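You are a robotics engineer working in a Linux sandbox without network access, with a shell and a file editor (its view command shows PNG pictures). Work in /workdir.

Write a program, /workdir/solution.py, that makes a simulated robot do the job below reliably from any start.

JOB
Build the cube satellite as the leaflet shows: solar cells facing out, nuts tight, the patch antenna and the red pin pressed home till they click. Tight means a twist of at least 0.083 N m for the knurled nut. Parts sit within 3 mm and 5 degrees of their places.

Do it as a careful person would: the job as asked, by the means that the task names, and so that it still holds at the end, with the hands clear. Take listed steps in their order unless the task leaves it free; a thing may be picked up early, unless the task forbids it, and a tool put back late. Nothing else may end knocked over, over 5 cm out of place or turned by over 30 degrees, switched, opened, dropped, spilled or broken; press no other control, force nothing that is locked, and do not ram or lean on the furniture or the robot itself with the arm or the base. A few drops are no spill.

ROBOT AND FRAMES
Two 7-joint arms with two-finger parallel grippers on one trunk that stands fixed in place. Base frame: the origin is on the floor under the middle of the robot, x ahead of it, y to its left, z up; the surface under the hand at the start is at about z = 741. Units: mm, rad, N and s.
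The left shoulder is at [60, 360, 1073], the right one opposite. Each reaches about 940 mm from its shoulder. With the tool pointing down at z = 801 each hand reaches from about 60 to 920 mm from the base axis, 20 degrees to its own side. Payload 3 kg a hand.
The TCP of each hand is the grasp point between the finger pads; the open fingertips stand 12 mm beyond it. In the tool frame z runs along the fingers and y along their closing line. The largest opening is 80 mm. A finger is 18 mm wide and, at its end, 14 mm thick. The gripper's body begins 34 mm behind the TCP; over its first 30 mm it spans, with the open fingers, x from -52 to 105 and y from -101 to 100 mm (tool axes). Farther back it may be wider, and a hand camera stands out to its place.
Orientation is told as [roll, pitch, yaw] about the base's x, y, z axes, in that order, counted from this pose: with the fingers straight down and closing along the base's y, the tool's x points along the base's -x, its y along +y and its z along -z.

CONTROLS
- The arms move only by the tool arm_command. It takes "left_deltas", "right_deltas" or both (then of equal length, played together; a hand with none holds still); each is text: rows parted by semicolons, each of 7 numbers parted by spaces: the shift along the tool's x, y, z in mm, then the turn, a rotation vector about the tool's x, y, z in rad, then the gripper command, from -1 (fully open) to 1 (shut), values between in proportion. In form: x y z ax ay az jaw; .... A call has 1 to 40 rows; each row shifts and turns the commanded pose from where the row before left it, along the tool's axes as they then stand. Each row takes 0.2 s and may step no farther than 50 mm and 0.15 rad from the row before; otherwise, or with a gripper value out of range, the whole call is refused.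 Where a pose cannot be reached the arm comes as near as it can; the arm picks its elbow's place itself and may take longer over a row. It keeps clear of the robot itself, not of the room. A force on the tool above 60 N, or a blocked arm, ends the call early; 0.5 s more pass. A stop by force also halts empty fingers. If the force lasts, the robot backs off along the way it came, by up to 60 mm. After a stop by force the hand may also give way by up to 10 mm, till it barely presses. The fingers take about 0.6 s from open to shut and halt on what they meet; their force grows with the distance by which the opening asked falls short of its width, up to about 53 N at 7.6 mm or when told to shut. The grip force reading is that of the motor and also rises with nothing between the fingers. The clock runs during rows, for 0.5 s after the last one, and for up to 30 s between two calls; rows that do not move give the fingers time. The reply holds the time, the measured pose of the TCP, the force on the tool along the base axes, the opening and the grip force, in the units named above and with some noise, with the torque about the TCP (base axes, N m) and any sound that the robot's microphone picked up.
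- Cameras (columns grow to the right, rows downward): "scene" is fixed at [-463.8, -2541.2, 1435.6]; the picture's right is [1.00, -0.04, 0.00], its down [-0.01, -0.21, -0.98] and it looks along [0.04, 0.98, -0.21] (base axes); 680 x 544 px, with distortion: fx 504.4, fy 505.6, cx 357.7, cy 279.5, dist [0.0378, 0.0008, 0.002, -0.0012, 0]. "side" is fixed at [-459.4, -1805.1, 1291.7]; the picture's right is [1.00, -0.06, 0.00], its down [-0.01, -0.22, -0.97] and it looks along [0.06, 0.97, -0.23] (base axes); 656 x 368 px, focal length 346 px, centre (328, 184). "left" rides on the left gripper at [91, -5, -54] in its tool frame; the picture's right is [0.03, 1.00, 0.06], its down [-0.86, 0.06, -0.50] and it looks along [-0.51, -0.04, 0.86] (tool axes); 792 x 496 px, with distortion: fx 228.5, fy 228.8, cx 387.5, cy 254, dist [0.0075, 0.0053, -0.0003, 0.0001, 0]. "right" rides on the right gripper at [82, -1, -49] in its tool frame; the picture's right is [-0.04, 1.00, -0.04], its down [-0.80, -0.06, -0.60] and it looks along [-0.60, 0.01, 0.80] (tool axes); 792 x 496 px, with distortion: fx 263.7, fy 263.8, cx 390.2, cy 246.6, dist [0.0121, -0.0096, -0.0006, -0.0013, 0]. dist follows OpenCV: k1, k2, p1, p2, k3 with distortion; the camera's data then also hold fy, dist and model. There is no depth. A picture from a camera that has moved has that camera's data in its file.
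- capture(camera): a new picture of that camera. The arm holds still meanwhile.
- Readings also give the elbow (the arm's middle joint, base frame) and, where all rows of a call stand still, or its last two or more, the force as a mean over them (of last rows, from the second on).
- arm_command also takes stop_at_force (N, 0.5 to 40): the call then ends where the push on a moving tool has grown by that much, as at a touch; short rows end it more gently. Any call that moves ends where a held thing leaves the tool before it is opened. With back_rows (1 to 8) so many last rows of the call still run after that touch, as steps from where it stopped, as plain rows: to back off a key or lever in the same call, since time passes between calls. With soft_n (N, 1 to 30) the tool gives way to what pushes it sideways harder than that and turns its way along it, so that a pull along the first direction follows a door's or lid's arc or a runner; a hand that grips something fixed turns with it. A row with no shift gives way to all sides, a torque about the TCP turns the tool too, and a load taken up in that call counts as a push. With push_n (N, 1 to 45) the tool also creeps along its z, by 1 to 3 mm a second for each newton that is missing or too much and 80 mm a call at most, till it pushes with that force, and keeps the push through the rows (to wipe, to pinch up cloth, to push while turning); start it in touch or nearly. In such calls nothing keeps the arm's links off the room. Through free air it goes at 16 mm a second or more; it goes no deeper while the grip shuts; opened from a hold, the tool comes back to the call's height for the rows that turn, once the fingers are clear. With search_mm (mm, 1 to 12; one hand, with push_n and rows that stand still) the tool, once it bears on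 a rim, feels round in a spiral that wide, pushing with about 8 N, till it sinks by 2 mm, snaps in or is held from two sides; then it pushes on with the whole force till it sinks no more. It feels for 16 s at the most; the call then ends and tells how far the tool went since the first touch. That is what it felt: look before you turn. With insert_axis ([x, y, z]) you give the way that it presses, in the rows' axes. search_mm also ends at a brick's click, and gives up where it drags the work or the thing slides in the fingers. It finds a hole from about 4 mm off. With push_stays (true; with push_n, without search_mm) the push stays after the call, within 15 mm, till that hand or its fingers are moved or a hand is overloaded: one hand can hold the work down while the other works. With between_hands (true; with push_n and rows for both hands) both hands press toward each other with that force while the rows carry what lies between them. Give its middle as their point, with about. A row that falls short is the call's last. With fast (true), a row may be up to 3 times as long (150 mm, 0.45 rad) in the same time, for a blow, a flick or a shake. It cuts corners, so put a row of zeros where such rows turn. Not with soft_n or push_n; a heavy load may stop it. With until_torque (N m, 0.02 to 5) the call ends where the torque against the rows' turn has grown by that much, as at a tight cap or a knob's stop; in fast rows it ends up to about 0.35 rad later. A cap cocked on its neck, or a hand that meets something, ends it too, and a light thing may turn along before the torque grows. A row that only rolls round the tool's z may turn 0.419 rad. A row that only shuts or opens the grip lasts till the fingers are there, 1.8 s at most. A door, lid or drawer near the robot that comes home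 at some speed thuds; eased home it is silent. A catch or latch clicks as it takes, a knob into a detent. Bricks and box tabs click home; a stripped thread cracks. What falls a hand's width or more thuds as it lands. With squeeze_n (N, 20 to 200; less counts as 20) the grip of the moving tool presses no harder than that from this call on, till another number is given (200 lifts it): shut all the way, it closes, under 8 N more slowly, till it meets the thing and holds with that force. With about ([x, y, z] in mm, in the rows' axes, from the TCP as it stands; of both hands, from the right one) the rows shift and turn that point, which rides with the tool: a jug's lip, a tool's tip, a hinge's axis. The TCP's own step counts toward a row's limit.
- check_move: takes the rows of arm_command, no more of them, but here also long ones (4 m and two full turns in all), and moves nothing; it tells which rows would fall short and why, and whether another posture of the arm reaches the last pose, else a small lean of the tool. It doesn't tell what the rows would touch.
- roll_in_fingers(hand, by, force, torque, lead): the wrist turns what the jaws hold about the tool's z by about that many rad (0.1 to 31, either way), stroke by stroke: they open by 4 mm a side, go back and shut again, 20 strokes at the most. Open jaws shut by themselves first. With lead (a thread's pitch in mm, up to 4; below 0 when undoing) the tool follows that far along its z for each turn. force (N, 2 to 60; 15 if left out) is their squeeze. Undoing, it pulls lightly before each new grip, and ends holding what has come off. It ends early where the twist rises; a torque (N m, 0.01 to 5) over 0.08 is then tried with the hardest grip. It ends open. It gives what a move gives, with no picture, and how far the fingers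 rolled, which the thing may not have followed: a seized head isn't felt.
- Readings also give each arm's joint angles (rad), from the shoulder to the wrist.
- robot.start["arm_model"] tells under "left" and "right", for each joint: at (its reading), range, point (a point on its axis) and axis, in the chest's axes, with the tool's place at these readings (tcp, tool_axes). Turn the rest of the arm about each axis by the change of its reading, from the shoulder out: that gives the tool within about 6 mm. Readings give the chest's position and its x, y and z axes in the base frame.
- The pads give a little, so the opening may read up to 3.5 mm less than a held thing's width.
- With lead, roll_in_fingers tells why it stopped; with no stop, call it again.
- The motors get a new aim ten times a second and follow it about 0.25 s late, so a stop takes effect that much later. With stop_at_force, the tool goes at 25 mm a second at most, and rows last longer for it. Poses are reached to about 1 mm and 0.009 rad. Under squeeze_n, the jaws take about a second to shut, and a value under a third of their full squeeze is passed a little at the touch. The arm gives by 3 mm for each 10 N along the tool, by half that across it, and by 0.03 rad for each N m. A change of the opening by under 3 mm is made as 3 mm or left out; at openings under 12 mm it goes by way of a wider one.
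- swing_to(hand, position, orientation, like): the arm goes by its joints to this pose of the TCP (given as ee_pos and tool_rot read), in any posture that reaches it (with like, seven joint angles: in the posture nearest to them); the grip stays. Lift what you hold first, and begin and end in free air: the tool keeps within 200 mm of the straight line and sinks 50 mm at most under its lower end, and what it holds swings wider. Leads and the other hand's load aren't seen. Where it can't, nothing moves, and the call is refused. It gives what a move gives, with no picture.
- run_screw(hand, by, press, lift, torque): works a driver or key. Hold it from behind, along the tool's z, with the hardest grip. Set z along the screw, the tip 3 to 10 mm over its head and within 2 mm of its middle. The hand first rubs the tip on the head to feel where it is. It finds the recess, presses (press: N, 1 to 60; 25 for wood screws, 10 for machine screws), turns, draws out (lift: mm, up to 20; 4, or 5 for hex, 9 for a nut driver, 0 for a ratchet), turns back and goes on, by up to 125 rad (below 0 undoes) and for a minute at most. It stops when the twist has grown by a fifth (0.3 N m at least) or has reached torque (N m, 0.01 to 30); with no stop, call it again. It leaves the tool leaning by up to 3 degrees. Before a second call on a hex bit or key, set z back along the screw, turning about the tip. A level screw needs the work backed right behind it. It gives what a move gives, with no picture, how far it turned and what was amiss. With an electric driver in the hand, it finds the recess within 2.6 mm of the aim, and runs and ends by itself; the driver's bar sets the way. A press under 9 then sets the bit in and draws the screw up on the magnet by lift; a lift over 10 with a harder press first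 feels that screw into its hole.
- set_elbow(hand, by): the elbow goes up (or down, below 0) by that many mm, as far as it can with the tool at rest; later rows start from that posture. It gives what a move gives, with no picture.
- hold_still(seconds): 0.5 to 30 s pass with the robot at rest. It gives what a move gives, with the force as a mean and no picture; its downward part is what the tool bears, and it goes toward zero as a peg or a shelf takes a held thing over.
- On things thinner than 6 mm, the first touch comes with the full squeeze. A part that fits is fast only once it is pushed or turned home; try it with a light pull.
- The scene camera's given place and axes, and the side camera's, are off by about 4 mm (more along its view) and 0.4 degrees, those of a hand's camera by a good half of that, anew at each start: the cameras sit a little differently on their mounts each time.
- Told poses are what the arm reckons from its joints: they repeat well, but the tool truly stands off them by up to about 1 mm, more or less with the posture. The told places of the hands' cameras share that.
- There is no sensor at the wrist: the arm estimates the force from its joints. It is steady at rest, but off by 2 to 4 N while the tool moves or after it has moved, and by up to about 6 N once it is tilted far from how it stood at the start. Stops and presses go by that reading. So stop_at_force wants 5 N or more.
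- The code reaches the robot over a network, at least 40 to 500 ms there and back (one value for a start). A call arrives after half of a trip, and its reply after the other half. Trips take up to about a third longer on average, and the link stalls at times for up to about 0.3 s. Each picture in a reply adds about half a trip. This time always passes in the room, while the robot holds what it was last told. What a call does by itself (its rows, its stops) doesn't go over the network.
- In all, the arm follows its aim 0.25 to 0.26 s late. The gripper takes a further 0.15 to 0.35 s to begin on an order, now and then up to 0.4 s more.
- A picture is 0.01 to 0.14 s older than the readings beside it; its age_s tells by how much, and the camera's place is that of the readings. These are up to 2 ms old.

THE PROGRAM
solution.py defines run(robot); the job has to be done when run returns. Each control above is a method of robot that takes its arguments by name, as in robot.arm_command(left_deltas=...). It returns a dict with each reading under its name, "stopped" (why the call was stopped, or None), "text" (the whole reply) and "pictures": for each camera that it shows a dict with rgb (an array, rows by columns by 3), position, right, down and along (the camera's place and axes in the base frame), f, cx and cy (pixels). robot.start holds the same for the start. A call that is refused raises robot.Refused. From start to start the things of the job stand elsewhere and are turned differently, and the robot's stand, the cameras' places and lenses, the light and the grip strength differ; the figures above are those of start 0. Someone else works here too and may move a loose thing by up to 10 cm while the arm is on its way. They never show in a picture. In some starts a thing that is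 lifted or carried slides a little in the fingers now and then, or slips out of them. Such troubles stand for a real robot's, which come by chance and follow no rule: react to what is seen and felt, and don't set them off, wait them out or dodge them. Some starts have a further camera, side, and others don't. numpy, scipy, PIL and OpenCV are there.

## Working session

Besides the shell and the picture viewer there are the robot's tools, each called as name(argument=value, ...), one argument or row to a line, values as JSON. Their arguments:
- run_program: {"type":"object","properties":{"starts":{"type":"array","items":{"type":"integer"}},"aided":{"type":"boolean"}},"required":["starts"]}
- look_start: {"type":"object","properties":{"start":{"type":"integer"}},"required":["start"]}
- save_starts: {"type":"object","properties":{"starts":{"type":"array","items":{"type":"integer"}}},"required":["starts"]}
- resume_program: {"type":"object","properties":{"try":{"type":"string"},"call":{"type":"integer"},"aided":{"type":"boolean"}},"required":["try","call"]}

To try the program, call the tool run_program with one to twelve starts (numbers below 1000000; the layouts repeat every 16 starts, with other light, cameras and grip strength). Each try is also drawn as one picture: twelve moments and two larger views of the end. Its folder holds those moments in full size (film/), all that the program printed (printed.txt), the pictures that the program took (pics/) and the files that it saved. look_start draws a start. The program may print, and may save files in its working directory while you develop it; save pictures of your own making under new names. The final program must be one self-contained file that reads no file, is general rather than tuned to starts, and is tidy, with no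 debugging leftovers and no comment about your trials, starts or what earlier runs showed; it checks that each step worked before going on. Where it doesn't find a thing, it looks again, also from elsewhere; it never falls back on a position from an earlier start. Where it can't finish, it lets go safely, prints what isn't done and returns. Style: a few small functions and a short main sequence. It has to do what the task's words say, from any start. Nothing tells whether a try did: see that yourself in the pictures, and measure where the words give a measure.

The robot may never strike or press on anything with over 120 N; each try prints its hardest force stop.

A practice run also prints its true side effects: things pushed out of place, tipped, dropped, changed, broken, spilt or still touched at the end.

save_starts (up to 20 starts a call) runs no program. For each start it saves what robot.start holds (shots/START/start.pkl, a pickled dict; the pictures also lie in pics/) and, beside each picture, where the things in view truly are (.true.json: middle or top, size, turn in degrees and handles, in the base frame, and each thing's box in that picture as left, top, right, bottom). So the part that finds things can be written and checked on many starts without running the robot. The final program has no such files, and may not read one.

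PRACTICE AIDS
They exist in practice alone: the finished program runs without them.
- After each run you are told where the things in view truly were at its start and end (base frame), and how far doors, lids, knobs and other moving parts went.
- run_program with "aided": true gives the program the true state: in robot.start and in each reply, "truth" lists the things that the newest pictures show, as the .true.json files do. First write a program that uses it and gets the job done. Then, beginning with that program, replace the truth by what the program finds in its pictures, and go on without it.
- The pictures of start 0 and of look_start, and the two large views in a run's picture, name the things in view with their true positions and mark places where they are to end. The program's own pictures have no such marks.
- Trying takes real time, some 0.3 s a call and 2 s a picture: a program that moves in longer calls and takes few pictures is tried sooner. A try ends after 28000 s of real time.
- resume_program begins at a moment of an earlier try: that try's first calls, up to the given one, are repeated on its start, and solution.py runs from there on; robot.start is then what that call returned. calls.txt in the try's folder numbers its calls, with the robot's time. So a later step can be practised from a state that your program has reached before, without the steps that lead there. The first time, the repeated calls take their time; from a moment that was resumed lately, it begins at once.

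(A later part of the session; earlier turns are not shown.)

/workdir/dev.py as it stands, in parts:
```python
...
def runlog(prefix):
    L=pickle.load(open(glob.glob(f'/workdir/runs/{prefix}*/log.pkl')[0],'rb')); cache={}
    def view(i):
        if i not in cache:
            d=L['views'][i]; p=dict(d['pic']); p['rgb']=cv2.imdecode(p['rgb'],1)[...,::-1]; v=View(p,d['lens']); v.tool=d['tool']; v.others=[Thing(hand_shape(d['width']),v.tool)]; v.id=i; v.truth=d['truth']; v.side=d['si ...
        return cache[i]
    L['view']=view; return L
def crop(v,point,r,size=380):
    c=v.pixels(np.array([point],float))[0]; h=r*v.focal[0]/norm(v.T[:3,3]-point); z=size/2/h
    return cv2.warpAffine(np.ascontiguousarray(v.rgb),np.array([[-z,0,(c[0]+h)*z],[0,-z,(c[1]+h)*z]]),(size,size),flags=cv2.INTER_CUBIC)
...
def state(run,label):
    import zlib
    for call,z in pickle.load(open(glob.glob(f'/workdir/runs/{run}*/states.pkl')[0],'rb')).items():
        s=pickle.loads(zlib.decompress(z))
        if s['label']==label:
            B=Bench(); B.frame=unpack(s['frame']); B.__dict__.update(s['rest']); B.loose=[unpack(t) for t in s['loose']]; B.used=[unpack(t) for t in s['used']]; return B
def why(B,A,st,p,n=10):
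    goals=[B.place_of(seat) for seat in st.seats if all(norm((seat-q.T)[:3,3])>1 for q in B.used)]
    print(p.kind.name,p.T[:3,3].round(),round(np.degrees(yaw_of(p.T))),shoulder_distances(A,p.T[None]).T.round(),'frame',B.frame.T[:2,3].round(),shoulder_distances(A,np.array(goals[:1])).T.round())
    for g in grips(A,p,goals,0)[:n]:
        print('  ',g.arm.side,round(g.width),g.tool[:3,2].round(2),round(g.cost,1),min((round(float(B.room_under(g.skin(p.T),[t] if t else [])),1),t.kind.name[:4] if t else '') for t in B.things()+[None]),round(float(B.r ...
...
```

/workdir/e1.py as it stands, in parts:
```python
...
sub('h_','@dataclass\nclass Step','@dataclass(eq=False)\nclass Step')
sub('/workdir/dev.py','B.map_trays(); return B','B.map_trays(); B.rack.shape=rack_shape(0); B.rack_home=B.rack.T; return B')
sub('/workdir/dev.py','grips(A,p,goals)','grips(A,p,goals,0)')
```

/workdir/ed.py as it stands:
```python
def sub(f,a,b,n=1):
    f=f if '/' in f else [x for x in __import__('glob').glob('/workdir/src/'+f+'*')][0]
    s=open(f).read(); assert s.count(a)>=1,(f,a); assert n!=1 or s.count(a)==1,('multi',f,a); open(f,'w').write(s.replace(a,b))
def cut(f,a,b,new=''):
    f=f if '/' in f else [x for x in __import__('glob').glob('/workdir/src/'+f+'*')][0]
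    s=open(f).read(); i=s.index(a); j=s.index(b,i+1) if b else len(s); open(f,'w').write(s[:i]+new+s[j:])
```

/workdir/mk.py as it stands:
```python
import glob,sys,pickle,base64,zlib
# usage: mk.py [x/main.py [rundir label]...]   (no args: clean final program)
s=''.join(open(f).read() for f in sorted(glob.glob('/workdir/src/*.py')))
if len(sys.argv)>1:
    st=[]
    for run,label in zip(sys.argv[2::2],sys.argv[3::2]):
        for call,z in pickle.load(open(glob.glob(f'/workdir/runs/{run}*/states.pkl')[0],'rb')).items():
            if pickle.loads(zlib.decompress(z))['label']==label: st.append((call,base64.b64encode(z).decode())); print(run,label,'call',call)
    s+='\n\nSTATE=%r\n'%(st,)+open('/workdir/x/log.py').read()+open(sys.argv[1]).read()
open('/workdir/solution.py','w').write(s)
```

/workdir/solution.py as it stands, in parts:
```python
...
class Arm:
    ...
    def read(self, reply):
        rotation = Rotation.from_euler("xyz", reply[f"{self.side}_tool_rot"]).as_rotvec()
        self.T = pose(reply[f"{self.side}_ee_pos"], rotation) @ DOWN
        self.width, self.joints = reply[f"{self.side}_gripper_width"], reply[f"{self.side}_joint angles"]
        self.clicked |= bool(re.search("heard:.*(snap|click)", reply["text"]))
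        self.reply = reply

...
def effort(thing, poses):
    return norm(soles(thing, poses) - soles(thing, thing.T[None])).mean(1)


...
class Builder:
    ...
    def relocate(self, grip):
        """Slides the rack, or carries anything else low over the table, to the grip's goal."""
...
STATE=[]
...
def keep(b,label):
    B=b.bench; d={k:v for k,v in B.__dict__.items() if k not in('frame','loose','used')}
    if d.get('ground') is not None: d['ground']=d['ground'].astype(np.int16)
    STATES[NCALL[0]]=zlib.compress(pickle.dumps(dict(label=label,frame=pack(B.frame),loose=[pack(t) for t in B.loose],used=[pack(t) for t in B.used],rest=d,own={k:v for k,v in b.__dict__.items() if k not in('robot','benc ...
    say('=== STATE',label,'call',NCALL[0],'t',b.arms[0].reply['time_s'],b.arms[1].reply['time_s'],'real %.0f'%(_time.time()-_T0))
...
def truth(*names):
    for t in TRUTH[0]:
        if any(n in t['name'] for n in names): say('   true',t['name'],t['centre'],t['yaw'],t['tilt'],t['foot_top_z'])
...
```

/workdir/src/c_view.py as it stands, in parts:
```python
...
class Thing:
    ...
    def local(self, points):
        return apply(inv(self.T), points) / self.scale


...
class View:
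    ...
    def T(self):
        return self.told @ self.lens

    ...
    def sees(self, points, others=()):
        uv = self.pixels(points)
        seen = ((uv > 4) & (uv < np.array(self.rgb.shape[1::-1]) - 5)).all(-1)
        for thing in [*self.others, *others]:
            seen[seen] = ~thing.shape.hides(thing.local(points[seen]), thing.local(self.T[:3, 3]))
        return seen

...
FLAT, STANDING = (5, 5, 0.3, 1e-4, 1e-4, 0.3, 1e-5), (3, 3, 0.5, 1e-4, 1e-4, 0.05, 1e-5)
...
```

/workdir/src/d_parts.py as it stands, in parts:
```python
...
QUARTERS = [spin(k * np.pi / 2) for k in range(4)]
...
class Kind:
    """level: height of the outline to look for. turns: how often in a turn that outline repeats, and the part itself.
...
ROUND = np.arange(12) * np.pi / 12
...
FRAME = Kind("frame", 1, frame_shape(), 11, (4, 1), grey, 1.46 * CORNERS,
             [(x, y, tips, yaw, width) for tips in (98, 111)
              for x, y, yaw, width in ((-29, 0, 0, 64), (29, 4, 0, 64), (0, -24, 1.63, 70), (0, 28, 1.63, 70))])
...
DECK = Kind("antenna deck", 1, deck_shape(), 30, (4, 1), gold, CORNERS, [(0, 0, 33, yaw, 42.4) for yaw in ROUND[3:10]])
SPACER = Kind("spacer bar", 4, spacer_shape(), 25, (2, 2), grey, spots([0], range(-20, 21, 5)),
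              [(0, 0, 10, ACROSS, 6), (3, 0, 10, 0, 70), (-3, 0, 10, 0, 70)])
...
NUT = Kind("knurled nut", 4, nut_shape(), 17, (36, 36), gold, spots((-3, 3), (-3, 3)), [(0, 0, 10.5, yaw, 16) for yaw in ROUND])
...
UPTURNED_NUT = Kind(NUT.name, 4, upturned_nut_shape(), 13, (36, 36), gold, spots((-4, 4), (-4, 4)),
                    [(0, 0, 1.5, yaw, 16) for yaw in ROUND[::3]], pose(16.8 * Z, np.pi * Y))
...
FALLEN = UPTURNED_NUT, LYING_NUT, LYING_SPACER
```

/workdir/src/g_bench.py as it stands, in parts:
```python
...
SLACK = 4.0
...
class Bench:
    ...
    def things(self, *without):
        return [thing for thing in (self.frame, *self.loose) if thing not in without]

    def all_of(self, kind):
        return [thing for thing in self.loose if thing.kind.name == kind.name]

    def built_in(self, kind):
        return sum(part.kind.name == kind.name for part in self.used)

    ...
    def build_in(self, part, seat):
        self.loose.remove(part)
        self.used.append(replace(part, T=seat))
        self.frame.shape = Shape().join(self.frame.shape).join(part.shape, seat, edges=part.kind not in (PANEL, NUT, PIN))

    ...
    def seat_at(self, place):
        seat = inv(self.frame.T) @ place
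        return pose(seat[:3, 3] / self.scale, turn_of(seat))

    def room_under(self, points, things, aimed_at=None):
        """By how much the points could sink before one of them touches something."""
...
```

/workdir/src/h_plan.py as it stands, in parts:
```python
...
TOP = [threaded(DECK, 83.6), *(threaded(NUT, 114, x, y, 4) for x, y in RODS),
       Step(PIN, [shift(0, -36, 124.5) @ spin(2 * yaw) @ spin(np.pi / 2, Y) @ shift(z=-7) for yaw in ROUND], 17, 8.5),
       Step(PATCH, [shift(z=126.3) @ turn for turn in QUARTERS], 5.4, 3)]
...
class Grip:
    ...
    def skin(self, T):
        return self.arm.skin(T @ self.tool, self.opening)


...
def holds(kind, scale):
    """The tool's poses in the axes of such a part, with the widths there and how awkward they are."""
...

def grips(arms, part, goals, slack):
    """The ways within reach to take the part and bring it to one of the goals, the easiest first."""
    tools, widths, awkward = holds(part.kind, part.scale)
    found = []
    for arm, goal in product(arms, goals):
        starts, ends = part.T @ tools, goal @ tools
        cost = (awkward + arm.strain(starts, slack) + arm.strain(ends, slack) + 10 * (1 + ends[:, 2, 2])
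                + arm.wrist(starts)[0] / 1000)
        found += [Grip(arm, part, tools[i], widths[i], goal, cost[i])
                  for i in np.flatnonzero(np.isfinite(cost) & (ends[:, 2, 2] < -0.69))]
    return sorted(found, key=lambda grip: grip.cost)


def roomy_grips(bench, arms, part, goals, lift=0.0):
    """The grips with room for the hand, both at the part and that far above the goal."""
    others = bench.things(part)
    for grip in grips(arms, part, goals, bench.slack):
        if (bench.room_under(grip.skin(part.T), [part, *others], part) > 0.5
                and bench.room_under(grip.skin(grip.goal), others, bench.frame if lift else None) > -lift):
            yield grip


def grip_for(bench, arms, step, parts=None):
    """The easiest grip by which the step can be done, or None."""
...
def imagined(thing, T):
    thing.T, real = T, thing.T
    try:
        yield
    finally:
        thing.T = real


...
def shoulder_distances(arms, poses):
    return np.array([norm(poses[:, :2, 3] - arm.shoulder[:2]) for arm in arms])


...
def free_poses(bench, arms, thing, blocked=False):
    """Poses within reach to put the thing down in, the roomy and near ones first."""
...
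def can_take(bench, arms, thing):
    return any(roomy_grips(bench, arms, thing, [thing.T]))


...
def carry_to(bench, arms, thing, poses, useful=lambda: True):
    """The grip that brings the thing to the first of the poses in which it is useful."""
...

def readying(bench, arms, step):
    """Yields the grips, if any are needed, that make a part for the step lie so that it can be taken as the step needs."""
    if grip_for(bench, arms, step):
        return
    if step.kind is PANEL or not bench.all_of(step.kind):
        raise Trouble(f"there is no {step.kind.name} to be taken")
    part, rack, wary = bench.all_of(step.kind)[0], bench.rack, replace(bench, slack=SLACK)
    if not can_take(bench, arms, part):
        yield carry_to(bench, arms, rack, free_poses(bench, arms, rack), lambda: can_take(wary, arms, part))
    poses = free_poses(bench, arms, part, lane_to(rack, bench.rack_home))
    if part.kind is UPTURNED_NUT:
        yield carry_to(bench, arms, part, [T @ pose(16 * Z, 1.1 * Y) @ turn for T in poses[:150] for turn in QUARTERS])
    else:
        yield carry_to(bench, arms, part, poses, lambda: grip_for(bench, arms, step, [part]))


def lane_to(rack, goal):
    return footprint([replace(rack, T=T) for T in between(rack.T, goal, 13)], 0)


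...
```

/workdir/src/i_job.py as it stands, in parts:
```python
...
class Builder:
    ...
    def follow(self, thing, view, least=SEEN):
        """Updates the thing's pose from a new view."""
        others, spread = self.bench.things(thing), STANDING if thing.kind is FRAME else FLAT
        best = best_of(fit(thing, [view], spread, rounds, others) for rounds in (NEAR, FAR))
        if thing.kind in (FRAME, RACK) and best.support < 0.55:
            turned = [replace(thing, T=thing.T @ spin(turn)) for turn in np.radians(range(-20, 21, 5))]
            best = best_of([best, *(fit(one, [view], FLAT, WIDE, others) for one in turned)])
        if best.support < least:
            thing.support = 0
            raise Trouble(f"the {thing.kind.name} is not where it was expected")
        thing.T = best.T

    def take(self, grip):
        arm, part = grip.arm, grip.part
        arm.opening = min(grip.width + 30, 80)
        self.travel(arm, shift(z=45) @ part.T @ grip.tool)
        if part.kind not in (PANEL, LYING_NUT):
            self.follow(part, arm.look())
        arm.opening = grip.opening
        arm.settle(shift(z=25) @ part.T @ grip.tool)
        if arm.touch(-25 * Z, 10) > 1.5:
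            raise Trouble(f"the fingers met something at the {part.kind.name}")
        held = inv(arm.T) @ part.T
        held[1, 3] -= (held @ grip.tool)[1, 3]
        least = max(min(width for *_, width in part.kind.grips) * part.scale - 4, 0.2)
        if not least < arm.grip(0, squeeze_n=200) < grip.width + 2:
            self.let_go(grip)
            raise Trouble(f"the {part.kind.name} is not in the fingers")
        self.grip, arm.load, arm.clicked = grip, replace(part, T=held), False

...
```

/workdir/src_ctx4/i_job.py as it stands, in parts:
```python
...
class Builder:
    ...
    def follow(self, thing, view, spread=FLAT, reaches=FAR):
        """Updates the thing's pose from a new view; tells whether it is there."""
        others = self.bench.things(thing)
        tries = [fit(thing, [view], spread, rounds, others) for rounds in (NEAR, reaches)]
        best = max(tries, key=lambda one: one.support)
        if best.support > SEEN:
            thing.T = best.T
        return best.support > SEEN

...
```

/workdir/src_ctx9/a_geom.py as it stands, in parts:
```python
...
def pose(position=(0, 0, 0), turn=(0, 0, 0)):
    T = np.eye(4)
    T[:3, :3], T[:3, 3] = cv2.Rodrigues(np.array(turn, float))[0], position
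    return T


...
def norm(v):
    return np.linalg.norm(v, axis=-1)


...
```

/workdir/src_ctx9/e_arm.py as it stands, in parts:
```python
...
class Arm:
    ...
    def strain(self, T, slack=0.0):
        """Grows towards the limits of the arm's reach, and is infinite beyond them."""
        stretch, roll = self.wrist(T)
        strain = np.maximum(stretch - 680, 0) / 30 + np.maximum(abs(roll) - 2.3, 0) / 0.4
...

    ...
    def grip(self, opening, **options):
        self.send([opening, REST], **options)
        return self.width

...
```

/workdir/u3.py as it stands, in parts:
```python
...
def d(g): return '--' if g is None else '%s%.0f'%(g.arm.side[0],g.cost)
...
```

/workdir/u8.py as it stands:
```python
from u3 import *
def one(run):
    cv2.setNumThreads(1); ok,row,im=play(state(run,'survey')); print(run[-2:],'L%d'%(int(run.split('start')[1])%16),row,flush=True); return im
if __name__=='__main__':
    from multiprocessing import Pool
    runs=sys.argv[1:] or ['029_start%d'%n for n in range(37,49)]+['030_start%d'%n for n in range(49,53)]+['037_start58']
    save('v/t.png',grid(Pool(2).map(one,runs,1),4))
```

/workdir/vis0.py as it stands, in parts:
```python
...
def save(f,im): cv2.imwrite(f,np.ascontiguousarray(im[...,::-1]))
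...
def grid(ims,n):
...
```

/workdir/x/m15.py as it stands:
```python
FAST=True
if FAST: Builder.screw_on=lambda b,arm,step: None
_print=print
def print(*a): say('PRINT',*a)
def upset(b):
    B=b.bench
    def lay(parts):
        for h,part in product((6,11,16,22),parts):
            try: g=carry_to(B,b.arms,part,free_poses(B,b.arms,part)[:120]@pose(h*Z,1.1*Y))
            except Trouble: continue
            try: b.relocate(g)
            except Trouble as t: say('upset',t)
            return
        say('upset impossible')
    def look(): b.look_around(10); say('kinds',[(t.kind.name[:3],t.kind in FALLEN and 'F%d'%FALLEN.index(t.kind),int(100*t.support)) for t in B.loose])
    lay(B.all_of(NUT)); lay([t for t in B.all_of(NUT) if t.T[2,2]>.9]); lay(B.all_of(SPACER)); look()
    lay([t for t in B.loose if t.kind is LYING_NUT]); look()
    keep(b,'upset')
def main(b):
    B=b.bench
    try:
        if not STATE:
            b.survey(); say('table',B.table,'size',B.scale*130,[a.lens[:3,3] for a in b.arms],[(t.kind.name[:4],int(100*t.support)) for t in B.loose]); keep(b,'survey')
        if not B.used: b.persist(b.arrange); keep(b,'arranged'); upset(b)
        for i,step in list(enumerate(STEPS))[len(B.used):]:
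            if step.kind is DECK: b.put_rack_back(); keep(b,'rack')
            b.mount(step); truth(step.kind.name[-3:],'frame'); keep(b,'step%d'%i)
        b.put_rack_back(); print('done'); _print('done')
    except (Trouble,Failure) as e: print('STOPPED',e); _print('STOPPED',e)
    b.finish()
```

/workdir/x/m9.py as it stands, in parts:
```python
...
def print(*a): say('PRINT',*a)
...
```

```bash
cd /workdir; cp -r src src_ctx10
python3 - <<'E'
from ed import *
sub('i_job','''        others, spread = self.bench.things(thing), STANDING if thing.kind is FRAME else FLAT
''','''        others = self.bench.things(thing)
        spread = STANDING if thing.kind is FRAME else (*FLAT[:2], thing.shape.radius / 40, *FLAT[3:])
''')
sub('d_parts','''SPACER = Kind("spacer bar"''','''SATELLITE = replace(FRAME, grips=[(0, 0, 116.6, yaw, 42.4) for yaw in ROUND[5:8]])
SPACER = Kind("spacer bar"''')
sub('h_plan','''def grips(arms, part, goals, slack):
    """The ways within reach to take the part and bring it to one of the goals, the easiest first."""
    tools, widths, awkward = holds(part.kind, part.scale)
''','''def grips(bench, arms, part, goals):
    """The ways within reach to take the part and bring it to one of the goals, the easiest first."""
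    tools, widths, awkward = holds(SATELLITE if part.kind is FRAME and bench.built_in(NUT) else part.kind, part.scale)
''')
sub('h_plan','''        cost = (awkward + arm.strain(starts, slack) + arm.strain(ends, slack) + 10 * (1 + ends[:, 2, 2])''','''        cost = (awkward + arm.strain(starts, bench.slack) + arm.strain(ends, bench.slack) + 10 * (1 + ends[:, 2, 2])''')
sub('h_plan','grips(arms, part, goals, bench.slack):','grips(bench, arms, part, goals):')
cut('h_plan','''    part, rack, wary = bench.all_of(step.kind)[0]''','''def lane_to''','''    part, lane = bench.all_of(step.kind)[0], lane_to(bench.rack, bench.rack_home)
    if not can_take(bench, arms, part):
        yield make_room(bench, arms, part, lane)
    poses = free_poses(bench, arms, part, lane)
    if part.kind is UPTURNED_NUT:
        yield carry_to(bench, arms, part, [T @ pose(16 * Z, 1.1 * Y) @ turn for T in poses[:150] for turn in QUARTERS])
    elif not grip_for(bench, arms, step):
        yield carry_to(bench, arms, part, poses, lambda: grip_for(bench, arms, step, [part]))


''')
sub('h_plan','''def readying(''','''def make_room(bench, arms, part, lane):
    """The grip that moves the frame or the rack, whichever keeps the hands from the part."""
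    def useful():
        return (shoulder_distances(arms, bench.frame.T[None]).max() < 790
                and can_take(replace(bench, slack=SLACK), arms, part))

    with imagined(bench.frame, np.eye(4)):
        thing, blocked = (bench.frame, lane) if useful() else (bench.rack, False)
    return carry_to(bench, arms, thing, free_poses(bench, arms, thing, blocked), useful)


def readying(''')
sub('i_job','''        least = max(min(width for *_, width in part.kind.grips) * part.scale - 4, 0.2)
''','''        least = max(min(grip.width, *(part.scale * width for *_, width in part.kind.grips)) - 4, 0.2)
''')
sub('/workdir/dev.py','grips(A,p,goals,0)','grips(B,A,p,goals)')
E
cat u3.py; grep -n "STATE\|PRINT" runs/038_start68/log.txt | tail -12; grep -n "true.*nut" runs/038_start68/log.txt | tail -4; head -3 runs/038_start68/log.txt; ls runs/038_start68; head -3 runs/038_start68/calls.txt | cut -c1-200
```

```text
from dev import *
import time
A=fake_arms()
def outl(im,t,c):
    cs=cells(t.at(t.shape.corners)); cv2.polylines(im,[cv2.convexHull(np.int32(cs).T[:,::-1].copy())],True,c)
def d(g): return '--' if g is None else '%s%.0f'%(g.arm.side[0],g.cost)
def play(B):
    t0=time.time(); row=[]; ok=True
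    im=np.zeros(B.mat.shape+(3,),np.uint8); im[B.mat]=(0,0,90); im[B.ground>0]=(70,70,70)
    for t in B.things(): outl(im,t,(255,255,0))
    try:
        plan=best_arrangement(B,A); row+=['%.0fs'%(time.time()-t0),str(shoulder_distances(A,plan[0][None]).T[0].round())]; home=B.rack.T
        for g in rearranging(B,A,*plan):
            g.part.T=g.goal; outl(im,g.part,(255,0,255)); row+=['>'+g.part.kind.name[:3],d(g)]
        outl(im,B.frame,(0,255,0)); outl(im,B.rack,(255,0,0)); row+=['|']
        for st in STACK+WALLS+TOP:
            if st.kind is PANEL: B.single_out_panel()
            for g in tidying(B,A) if st.kind is DECK else []: g.part.T=g.goal; outl(im,g.part,(255,128,0)); row+=['<'+g.part.kind.name[:3],d(g)]
            for g in readying(B,A,st): p=g.part; p.T=g.goal; outl(im,p,(0,255,255)); row+=['>'+p.kind.name[:3],d(g)]
            g=grip_for(B,A,st)
            if g.width>60: row+=['ENDS']
            if g.cost>3.5: row+=[st.kind.name[:2]+':'+d(g)]
            B.build_in(g.part,B.seat_at(g.goal))
        for g in tidying(B,A): g.part.T=g.goal; row+=['<<'+g.part.kind.name[:3],d(g)]
    except Trouble as e: row+=['TROUBLE',str(e)]; ok=False
    return ok,' '.join(row)+' %.0fs'%(time.time()-t0),im[::-1,::-1][20:-20,110:-110]
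if __name__=='__main__':
    ims=[]
    for n in [int(a) for a in sys.argv[1:]] or [0]+STARTS:
        ok,row,im=play(cached_bench(n)); print(n,row,flush=True); ims.append(im)
    save('v/t.png',grid(ims,4))
824:PRINT Trouble: the knurled nut is not where it was expected
882:=== STATE step14 call 377 t 859.4 879.3 real 1174
893:PRINT Trouble: there is no way to bring the rack to a better place
912:PRINT Trouble: there is no way to bring the rack to a better place
931:PRINT Trouble: there is no way to bring the rack to a better place
950:PRINT Trouble: there is no way to bring the rack to a better place
970:PRINT Trouble: there is no way to bring the rack to a better place
991:PRINT Trouble: there is no way to bring the rack to a better place
992:PRINT STOPPED the troubles do not end
996:PRINT Not done: knurled nut
997:PRINT Not done: red pin
998:PRINT Not done: patch antenna
878:   true knurled nut [588.0, 121.0, 852.0] 110.0 0 [844.0, 860.0]
879:   true knurled nut [673.0, 33.0, 742.0] 142.0 149 [730.0, 754.0]
880:   true knurled nut [649.0, 133.0, 852.0] 11.0 0 [844.0, 860.0]
881:   true knurled nut [596.0, 66.0, 852.0] -12.0 0 [844.0, 860.0]
#0 view 0 left
#0 view 1 right
#1 r arm_  [ 420.2 -480.1 1079.7] F [ 0.1  1.  -0.1] Tz 0.13 w 79.9 0.0 q-0.6,-0.3 
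calls.txt
film
film.png
log.pkl
log.txt
pics
printed.txt
solution.py
states.pkl
1 2.8 s arm_command
2 4.4 s arm_command
3 4.5 s capture
```

```bash
cd /workdir; export OMP_NUM_THREADS=1; sed -n 795,830p runs/038_start68/log.txt | grep -v "^#[0-9]* view" | tr -s ' ' | cut -c1-170; grep "^table" runs/038_start68/log.txt | cut -c1-60; cat > u9.py <<'E'
from u3 import *
B=state('038_start68','step14'); p=B.all_of(NUT)[0]; print(p.kind in FALLEN, p.T[:3,3], p.support, B.frame.local(p.T[:3,3]))
t=time.time()
try:
  for g in readying(B,A,TOP[4]): g.part.T=g.goal; print(g.part.kind.name,d(g),g.width,g.goal[:3,3],time.time()-t)
  print(d(grip_for(B,A,TOP[4])))
except Trouble as e: print(e)
L=runlog('038_start68'); n=len(L['views']); vs=[L['view'](i) for i in range(n-40,n)]
vs=sorted(vs,key=lambda v:norm(v.T[:3,3]-p.T[:3,3])+1000*(1-v.sees(p.T[None,:3,3]+8*Z,[B.frame])[0]))[:6]
save('v/t.png',grid([crop(v,p.T[:3,3]+8*Z,40,300) for v in vs],3))
E
python3 u9.py
```

```text
 fit 384 best_slid knurled nut [75] sup 0.34 at [650.08 135.12 863.81] 8.1 moved [ 0.28 -0.04 0.01] [0.47 0.04 0. ]
 fit 385 best_slid knurled nut [75] sup 0.36 at [649.39 133.58 863.9 ] 8.2 moved [ 0.18 -0.11 0.19] [0.19 0.15 0. ]
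 fit 386 best_slid knurled nut [75] sup 0.32 at [648.48 132.26 864.59] 8.1 moved [-0.15 0.01 0.87] [ 0.73 -0.54 0. ]
#332 r arm_ [648.5 132.4 882.6] F [ 0.6 -0.5 -0.3] Tz 0.06 w 13.7 35.0 q0.9,0.1 
#333 r arm_ {'stop_at_force': 12} [648.3 132.6 865.9] F [0.8 0.1 1.1] Tz 0.15 w 13.7 34.8 q1.0,0.1 stopped in row 2 (right hand): FORCE
#334 r arm_ [648.3 132.6 865.8] F [0.6 0. 1.2] Tz 0.12 w 23.8 0.0 q1.0,0.1 
#335 r arm_ [648. 132.4 915.8] F [-0.6 0.1 -0.6] Tz -0.11 w 23.8 0.0 q0.9,0.1 
#336 r arm_ [648. 132.5 915.9] F [-0.5 0. -0.6] Tz -0.11 w 79.6 0.0 q0.9,0.1 
 true satellite frame [623.0, 98.0, 792.0] 8.0 0 [732.0, 852.0]
 true knurled nut [588.0, 121.0, 852.0] 110.0 0 [844.0, 860.0]
 true knurled nut [673.0, 33.0, 742.0] 143.0 149 [730.0, 755.0]
 true knurled nut [649.0, 133.0, 852.0] 10.0 0 [844.0, 860.0]
=== STATE step13 call 336 t 745.5 766.4 real 1059
#337 r arm_ [ 648.3 132.5 1000.5] F [0.5 0.1 0.2] Tz 0.16 w 79.6 0.1 q0.8,0.1 
#338 r arm_ [ 419. -479.6 1080.6] F [0.1 0.9 1.3] Tz 0.02 w 79.6 0.0 q-0.6,-0.3 
#339 l arm_ [682.5 32.5 836.7] F [0.8 0.4 2.6] Tz -0.04 w 79.9 0.0 q0.8,0.0 
#341 l arm_ [669.5 42.4 876.1] F [2.2 1. 2.2] Tz -0.09 w 79.9 0.0 q0.7,-0.2 
 fit 387 study knurled nut [76] sup 0.06 at [671.49 31.63 732.07] -0.0 moved [0.53 0.65 0. ] [ 0. 0. -0.]
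 fit 388 study knurled nut [77] sup 0.56 at [671.27 30.58 732.06] 0.0 moved [ 0.31 -0.4 -0.01] [-0. 0. 0.]
 fit 389 study knurled nut [76] sup 0.07 at [673.24 30.13 732.07] 0.1 moved [ 2.28 -0.85 0. ] [-0. 0. 0.11]
 fit 390 study knurled nut [77] sup 0.51 at [673.66 32.47 732.07] 0.6 moved [2.7 1.49 0. ] [ 0. -0. 0.58]
#343 l arm_ [ 669.3 43.2 1000.5] F [1.1 0.9 2. ] Tz 0.0 w 79.9 0.0 q0.5,-0.3 
#344 l arm_ [ 419.7 480.5 1080.9] F [-1.1 0. 0.6] Tz -0.13 w 79.9 0.1 q-0.7,-0.6 
#345 r arm_ [ 804.6 -332.5 804.1] F [-0.5 -0.5 -1.4] Tz -0.07 w 44.6 0.1 q1.0,-0.2 
 fit 391 follow knurled nut [78] sup 0.03 at [ 804.44 -331.02 736.21] 0.1 moved [ 0.65 -0.01 0. ] [-0. 0. -0.]
 fit 392 follow knurled nut [78] sup 0.02 at [ 799.17 -332.37 736.2 ] 0.1 moved [-4.61 -1.35 -0.01] [ 0. -0. 0.]
PRINT Trouble: the knurled nut is not where it was expected
#347 r arm_ [ 804.5 -332.2 1000.2] F [ 0.1 -0.3 -1.2] Tz 0.12 w 44.6 0.0 q0.7,-0.2 
#348 r arm_ [ 420.7 -480.7 1079.7] F [-0.5 0.5 -0.6] Tz -0.13 w 44.6 0.1 q-0.6,-0.3 
#349 l arm_ [714.6 408.9 996.1] F [0.4 1.9 0.9] Tz -0.09 w 79.9 0.1 q0.7,-0.6 
#351 l arm_ [ 709.2 130.6 1017.5] F [0.7 1. 1.1] Tz -0.11 w 79.9 0.0 q0.8,-0.5 
table 732.1085376917051 size 121.70197389011972 [array([ 3.1
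False [671.121  30.318 732.144] 0.5400123377389545 [ 41.13  -77.924   0.118]
there is no way to bring the frame to a better place
```

View /workdir/v/t.png

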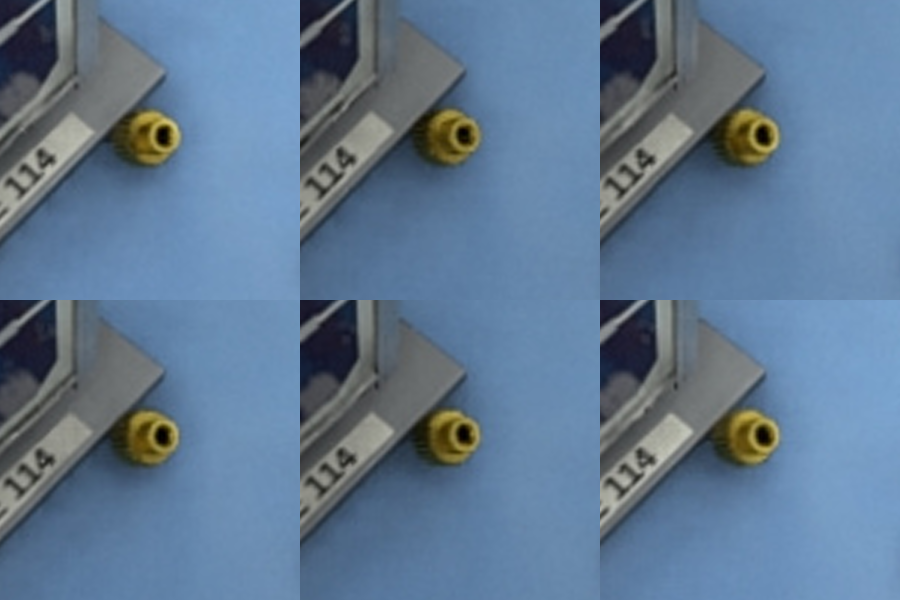

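```bash
cd /workdir; export OMP_NUM_THREADS=1; cat > u9.py <<'E'
from u3 import *
B=state('038_start68','step14'); p=B.all_of(NUT)[0]
print(can_take(B,A,B.frame))
for g in grips(B,A,B.frame,[B.frame.T])[:5]: print(d(g),g.width,g.tool[:3,3],B.room_under(g.skin(B.frame.T),[B.frame],B.frame))
P=free_poses(B,A,B.frame,lane_to(B.rack,B.rack_home)); print(len(P),[(T[:2,3].round(),shoulder_distances(A,T[None]).max().round()) for T in P[:12]])
E
python3 u9.py
```

```text
True
l1 39.69356686877751 [  0.      0.    121.157] 2.434039477802349
l1 39.69356686877751 [  0.      0.    121.157] 2.434039477802349
l1 39.69356686877751 [  0.      0.    121.157] 2.434039477802349
r1 39.69356686877751 [  0.      0.    121.157] 2.434039477802349
r1 39.69356686877751 [  0.      0.    121.157] 2.434039477802349
7 [(array([720., 120.]), np.float64(816.0)), (array([770., 120.]), np.float64(857.0)), (array([820., 120.]), np.float64(899.0)), (array([ 670., -480.]), np.float64(1038.0)), (array([ 870., -430.]), np.float64(1131.0)), (array([870., 570.]), np.float64(1233.0)), (array([870., 570.]), np.float64(1233.0))]
```

```bash
cd /workdir; export OMP_NUM_THREADS=1; python3 - <<'E'
from ed import *
sub('h_plan','''        return (shoulder_distances(arms, bench.frame.T[None]).max() < 790
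                and can_take(replace(bench, slack=SLACK), arms, part))
''','''        return can_take(replace(bench, slack=SLACK), arms, part)
''')
E
cat > u9.py <<'E'
from u3 import *
B=state('038_start68','step14'); p=B.all_of(NUT)[0]
t=time.time()
for st in TOP[4:]:
  for g in readying(B,A,st): g.part.T=g.goal; print(g.part.kind.name,d(g),g.width,g.goal[:3,3],time.time()-t)
  g=grip_for(B,A,st); print(st.kind.name,d(g)); B.build_in(g.part,B.seat_at(g.goal))
E
python3 u9.py; python3 u8.py | cut -c1-200; cat runs/038_start68/pics/000_left.json | head -c 400
```

```text
frame l1 39.69356686877751 [770.    120.    732.109] 4.541123390197754
knurled nut l1
red pin r2 13.106366414801109 [620.    -80.    732.109] 4.721208333969116
red pin r13
patch antenna r1 23.404225729008235 [ 620.    -180.     732.109] 9.800782918930054
patch antenna l1
38 L6 10s [712. 722.] >fra l3 >red r11 >fra l3 | ba:l5 co:l10 >red r2 re:l13 15s
37 L5 15s [657. 730.] >red r2 >rac r14 >fra l3 | ENDS sp:r4 <rac r4 re:r12 16s
40 L8 14s [690. 710.] >red l2 >rac r12 >fra l4 | ENDS sp:r4 <rac r6 >red l4 re:r13 15s
39 L7 20s [686. 696.] >fra l3 >rac l14 >fra l3 | <rac r10 >red r4 re:r13 22s
42 L10 6s [662. 724.] >rac r12 >fra l3 | <rac r4 >rac r4 >red r11 re:r12 <<rac r4 8s
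43 L11 7s [689. 729.] >rac r12 >fra l3 | ENDS sp:r5 <rac r4 >red l7 re:l13 9s
41 L9 32s [723. 692.] >fra r3 >rac r12 >fra l3 | <rac r5 >red l15 re:l13 35s
44 L12 20s [583. 736.] >spa r1 >fra l3 >rac r13 | <rac r5 re:r12 22s
46 L14 6s [724. 694.] >red r2 >rac r12 >fra l16 | <rac r4 >red r2 re:r13 7s
45 L13 30s [695. 705.] >fra r3 >red l11 >rac r12 >fra r3 | ENDS sp:r4 <rac r5 >red l5 re:r12 33s
47 L15 16s [694. 724.] >red l2 >fra r3 >rac r12 >fra l3 | ENDS sp:l9 <rac r5 re:l13 18s
49 L1 33s [705. 662.] >spa r1 >red l2 >fra r3 >rac r12 >fra r3 | ba:l11 <rac l8 re:l13 35s
48 L0 44s [726. 631.] >fra r3 >rac r13 >fra r3 | ba:l13 <fra r7 <rac r7 <fra r7 >red r3 re:r13 46s
50 L2 9s [688. 677.] >fra l6 | ba:l14 co:l4 re:l12 10s
52 L4 6s [617. 725.] >fra l3 >rac r14 | <rac r8 >red r2 re:r13 7s
51 L3 13s [649. 742.] >fra l3 >rac l12 >fra l3 | <rac r4 >red r2 re:r13 17s
58 L10 9s [675. 727.] >rac r12 >fra l3 | <rac r4 >rac r4 >red r12 re:r12 <<rac r4 11s
{"position": [497.7, 277.4, 1055.1], "right": [-0.0415, 0.9956, -0.0849], "down": [0.8492, 0.0798, 0.522], "along": [0.5264, -0.0504, -0.8487], "f": 251.7, "cx": 400.2, "cy": 262.9, "fy": 251.5, "dist": [0.0012, 0.0196, 0.0003, 0.0015, 0], "model": "radial", "age_s": 0.099}
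```

```bash
cd /workdir; python3 - <<'E'
s=open('x/m15.py').read()
s=s.replace('''FAST=True
if FAST: Builder.screw_on=lambda b,arm,step: None
''','''_screw=Builder.screw_on; REAL=[False]
Builder.screw_on=lambda b,arm,rod: _screw(b,arm,rod) if REAL[0] and b.bench.built_in(NUT)<=2 else None
''')
s=s.replace('''    B=b.bench
    try:
        if not STATE:''','''    B=b.bench; cam=b.robot.start['pictures']['left']['position']; REAL[0]=abs(cam[0]-497.7)+abs(cam[1]-277.4)<.5
    try:
        if not STATE:''')
s=s.replace("keep(b,'arranged'); upset(b)","keep(b,'arranged')\n        if not REAL[0] and int(cam[0]*10)%4==0: print('UPSET'); upset(b)")
s=s.replace("keep(b,'step%d'%i)\n","""keep(b,'step%d'%i)
            if REAL[0] and i==13:
                P=free_poses(B,b.arms,B.frame); b.relocate(carry_to(B,b.arms,B.frame,P[effort(B.frame,P)>40])); truth('frame','nut','deck'); keep(b,'moved')
""")
open('x/m16.py','w').write(s)
E
python3 mk.py x/m16.py; python3 -c "import ast;ast.parse(open('solution.py').read())"
```

```text
(no output)
```

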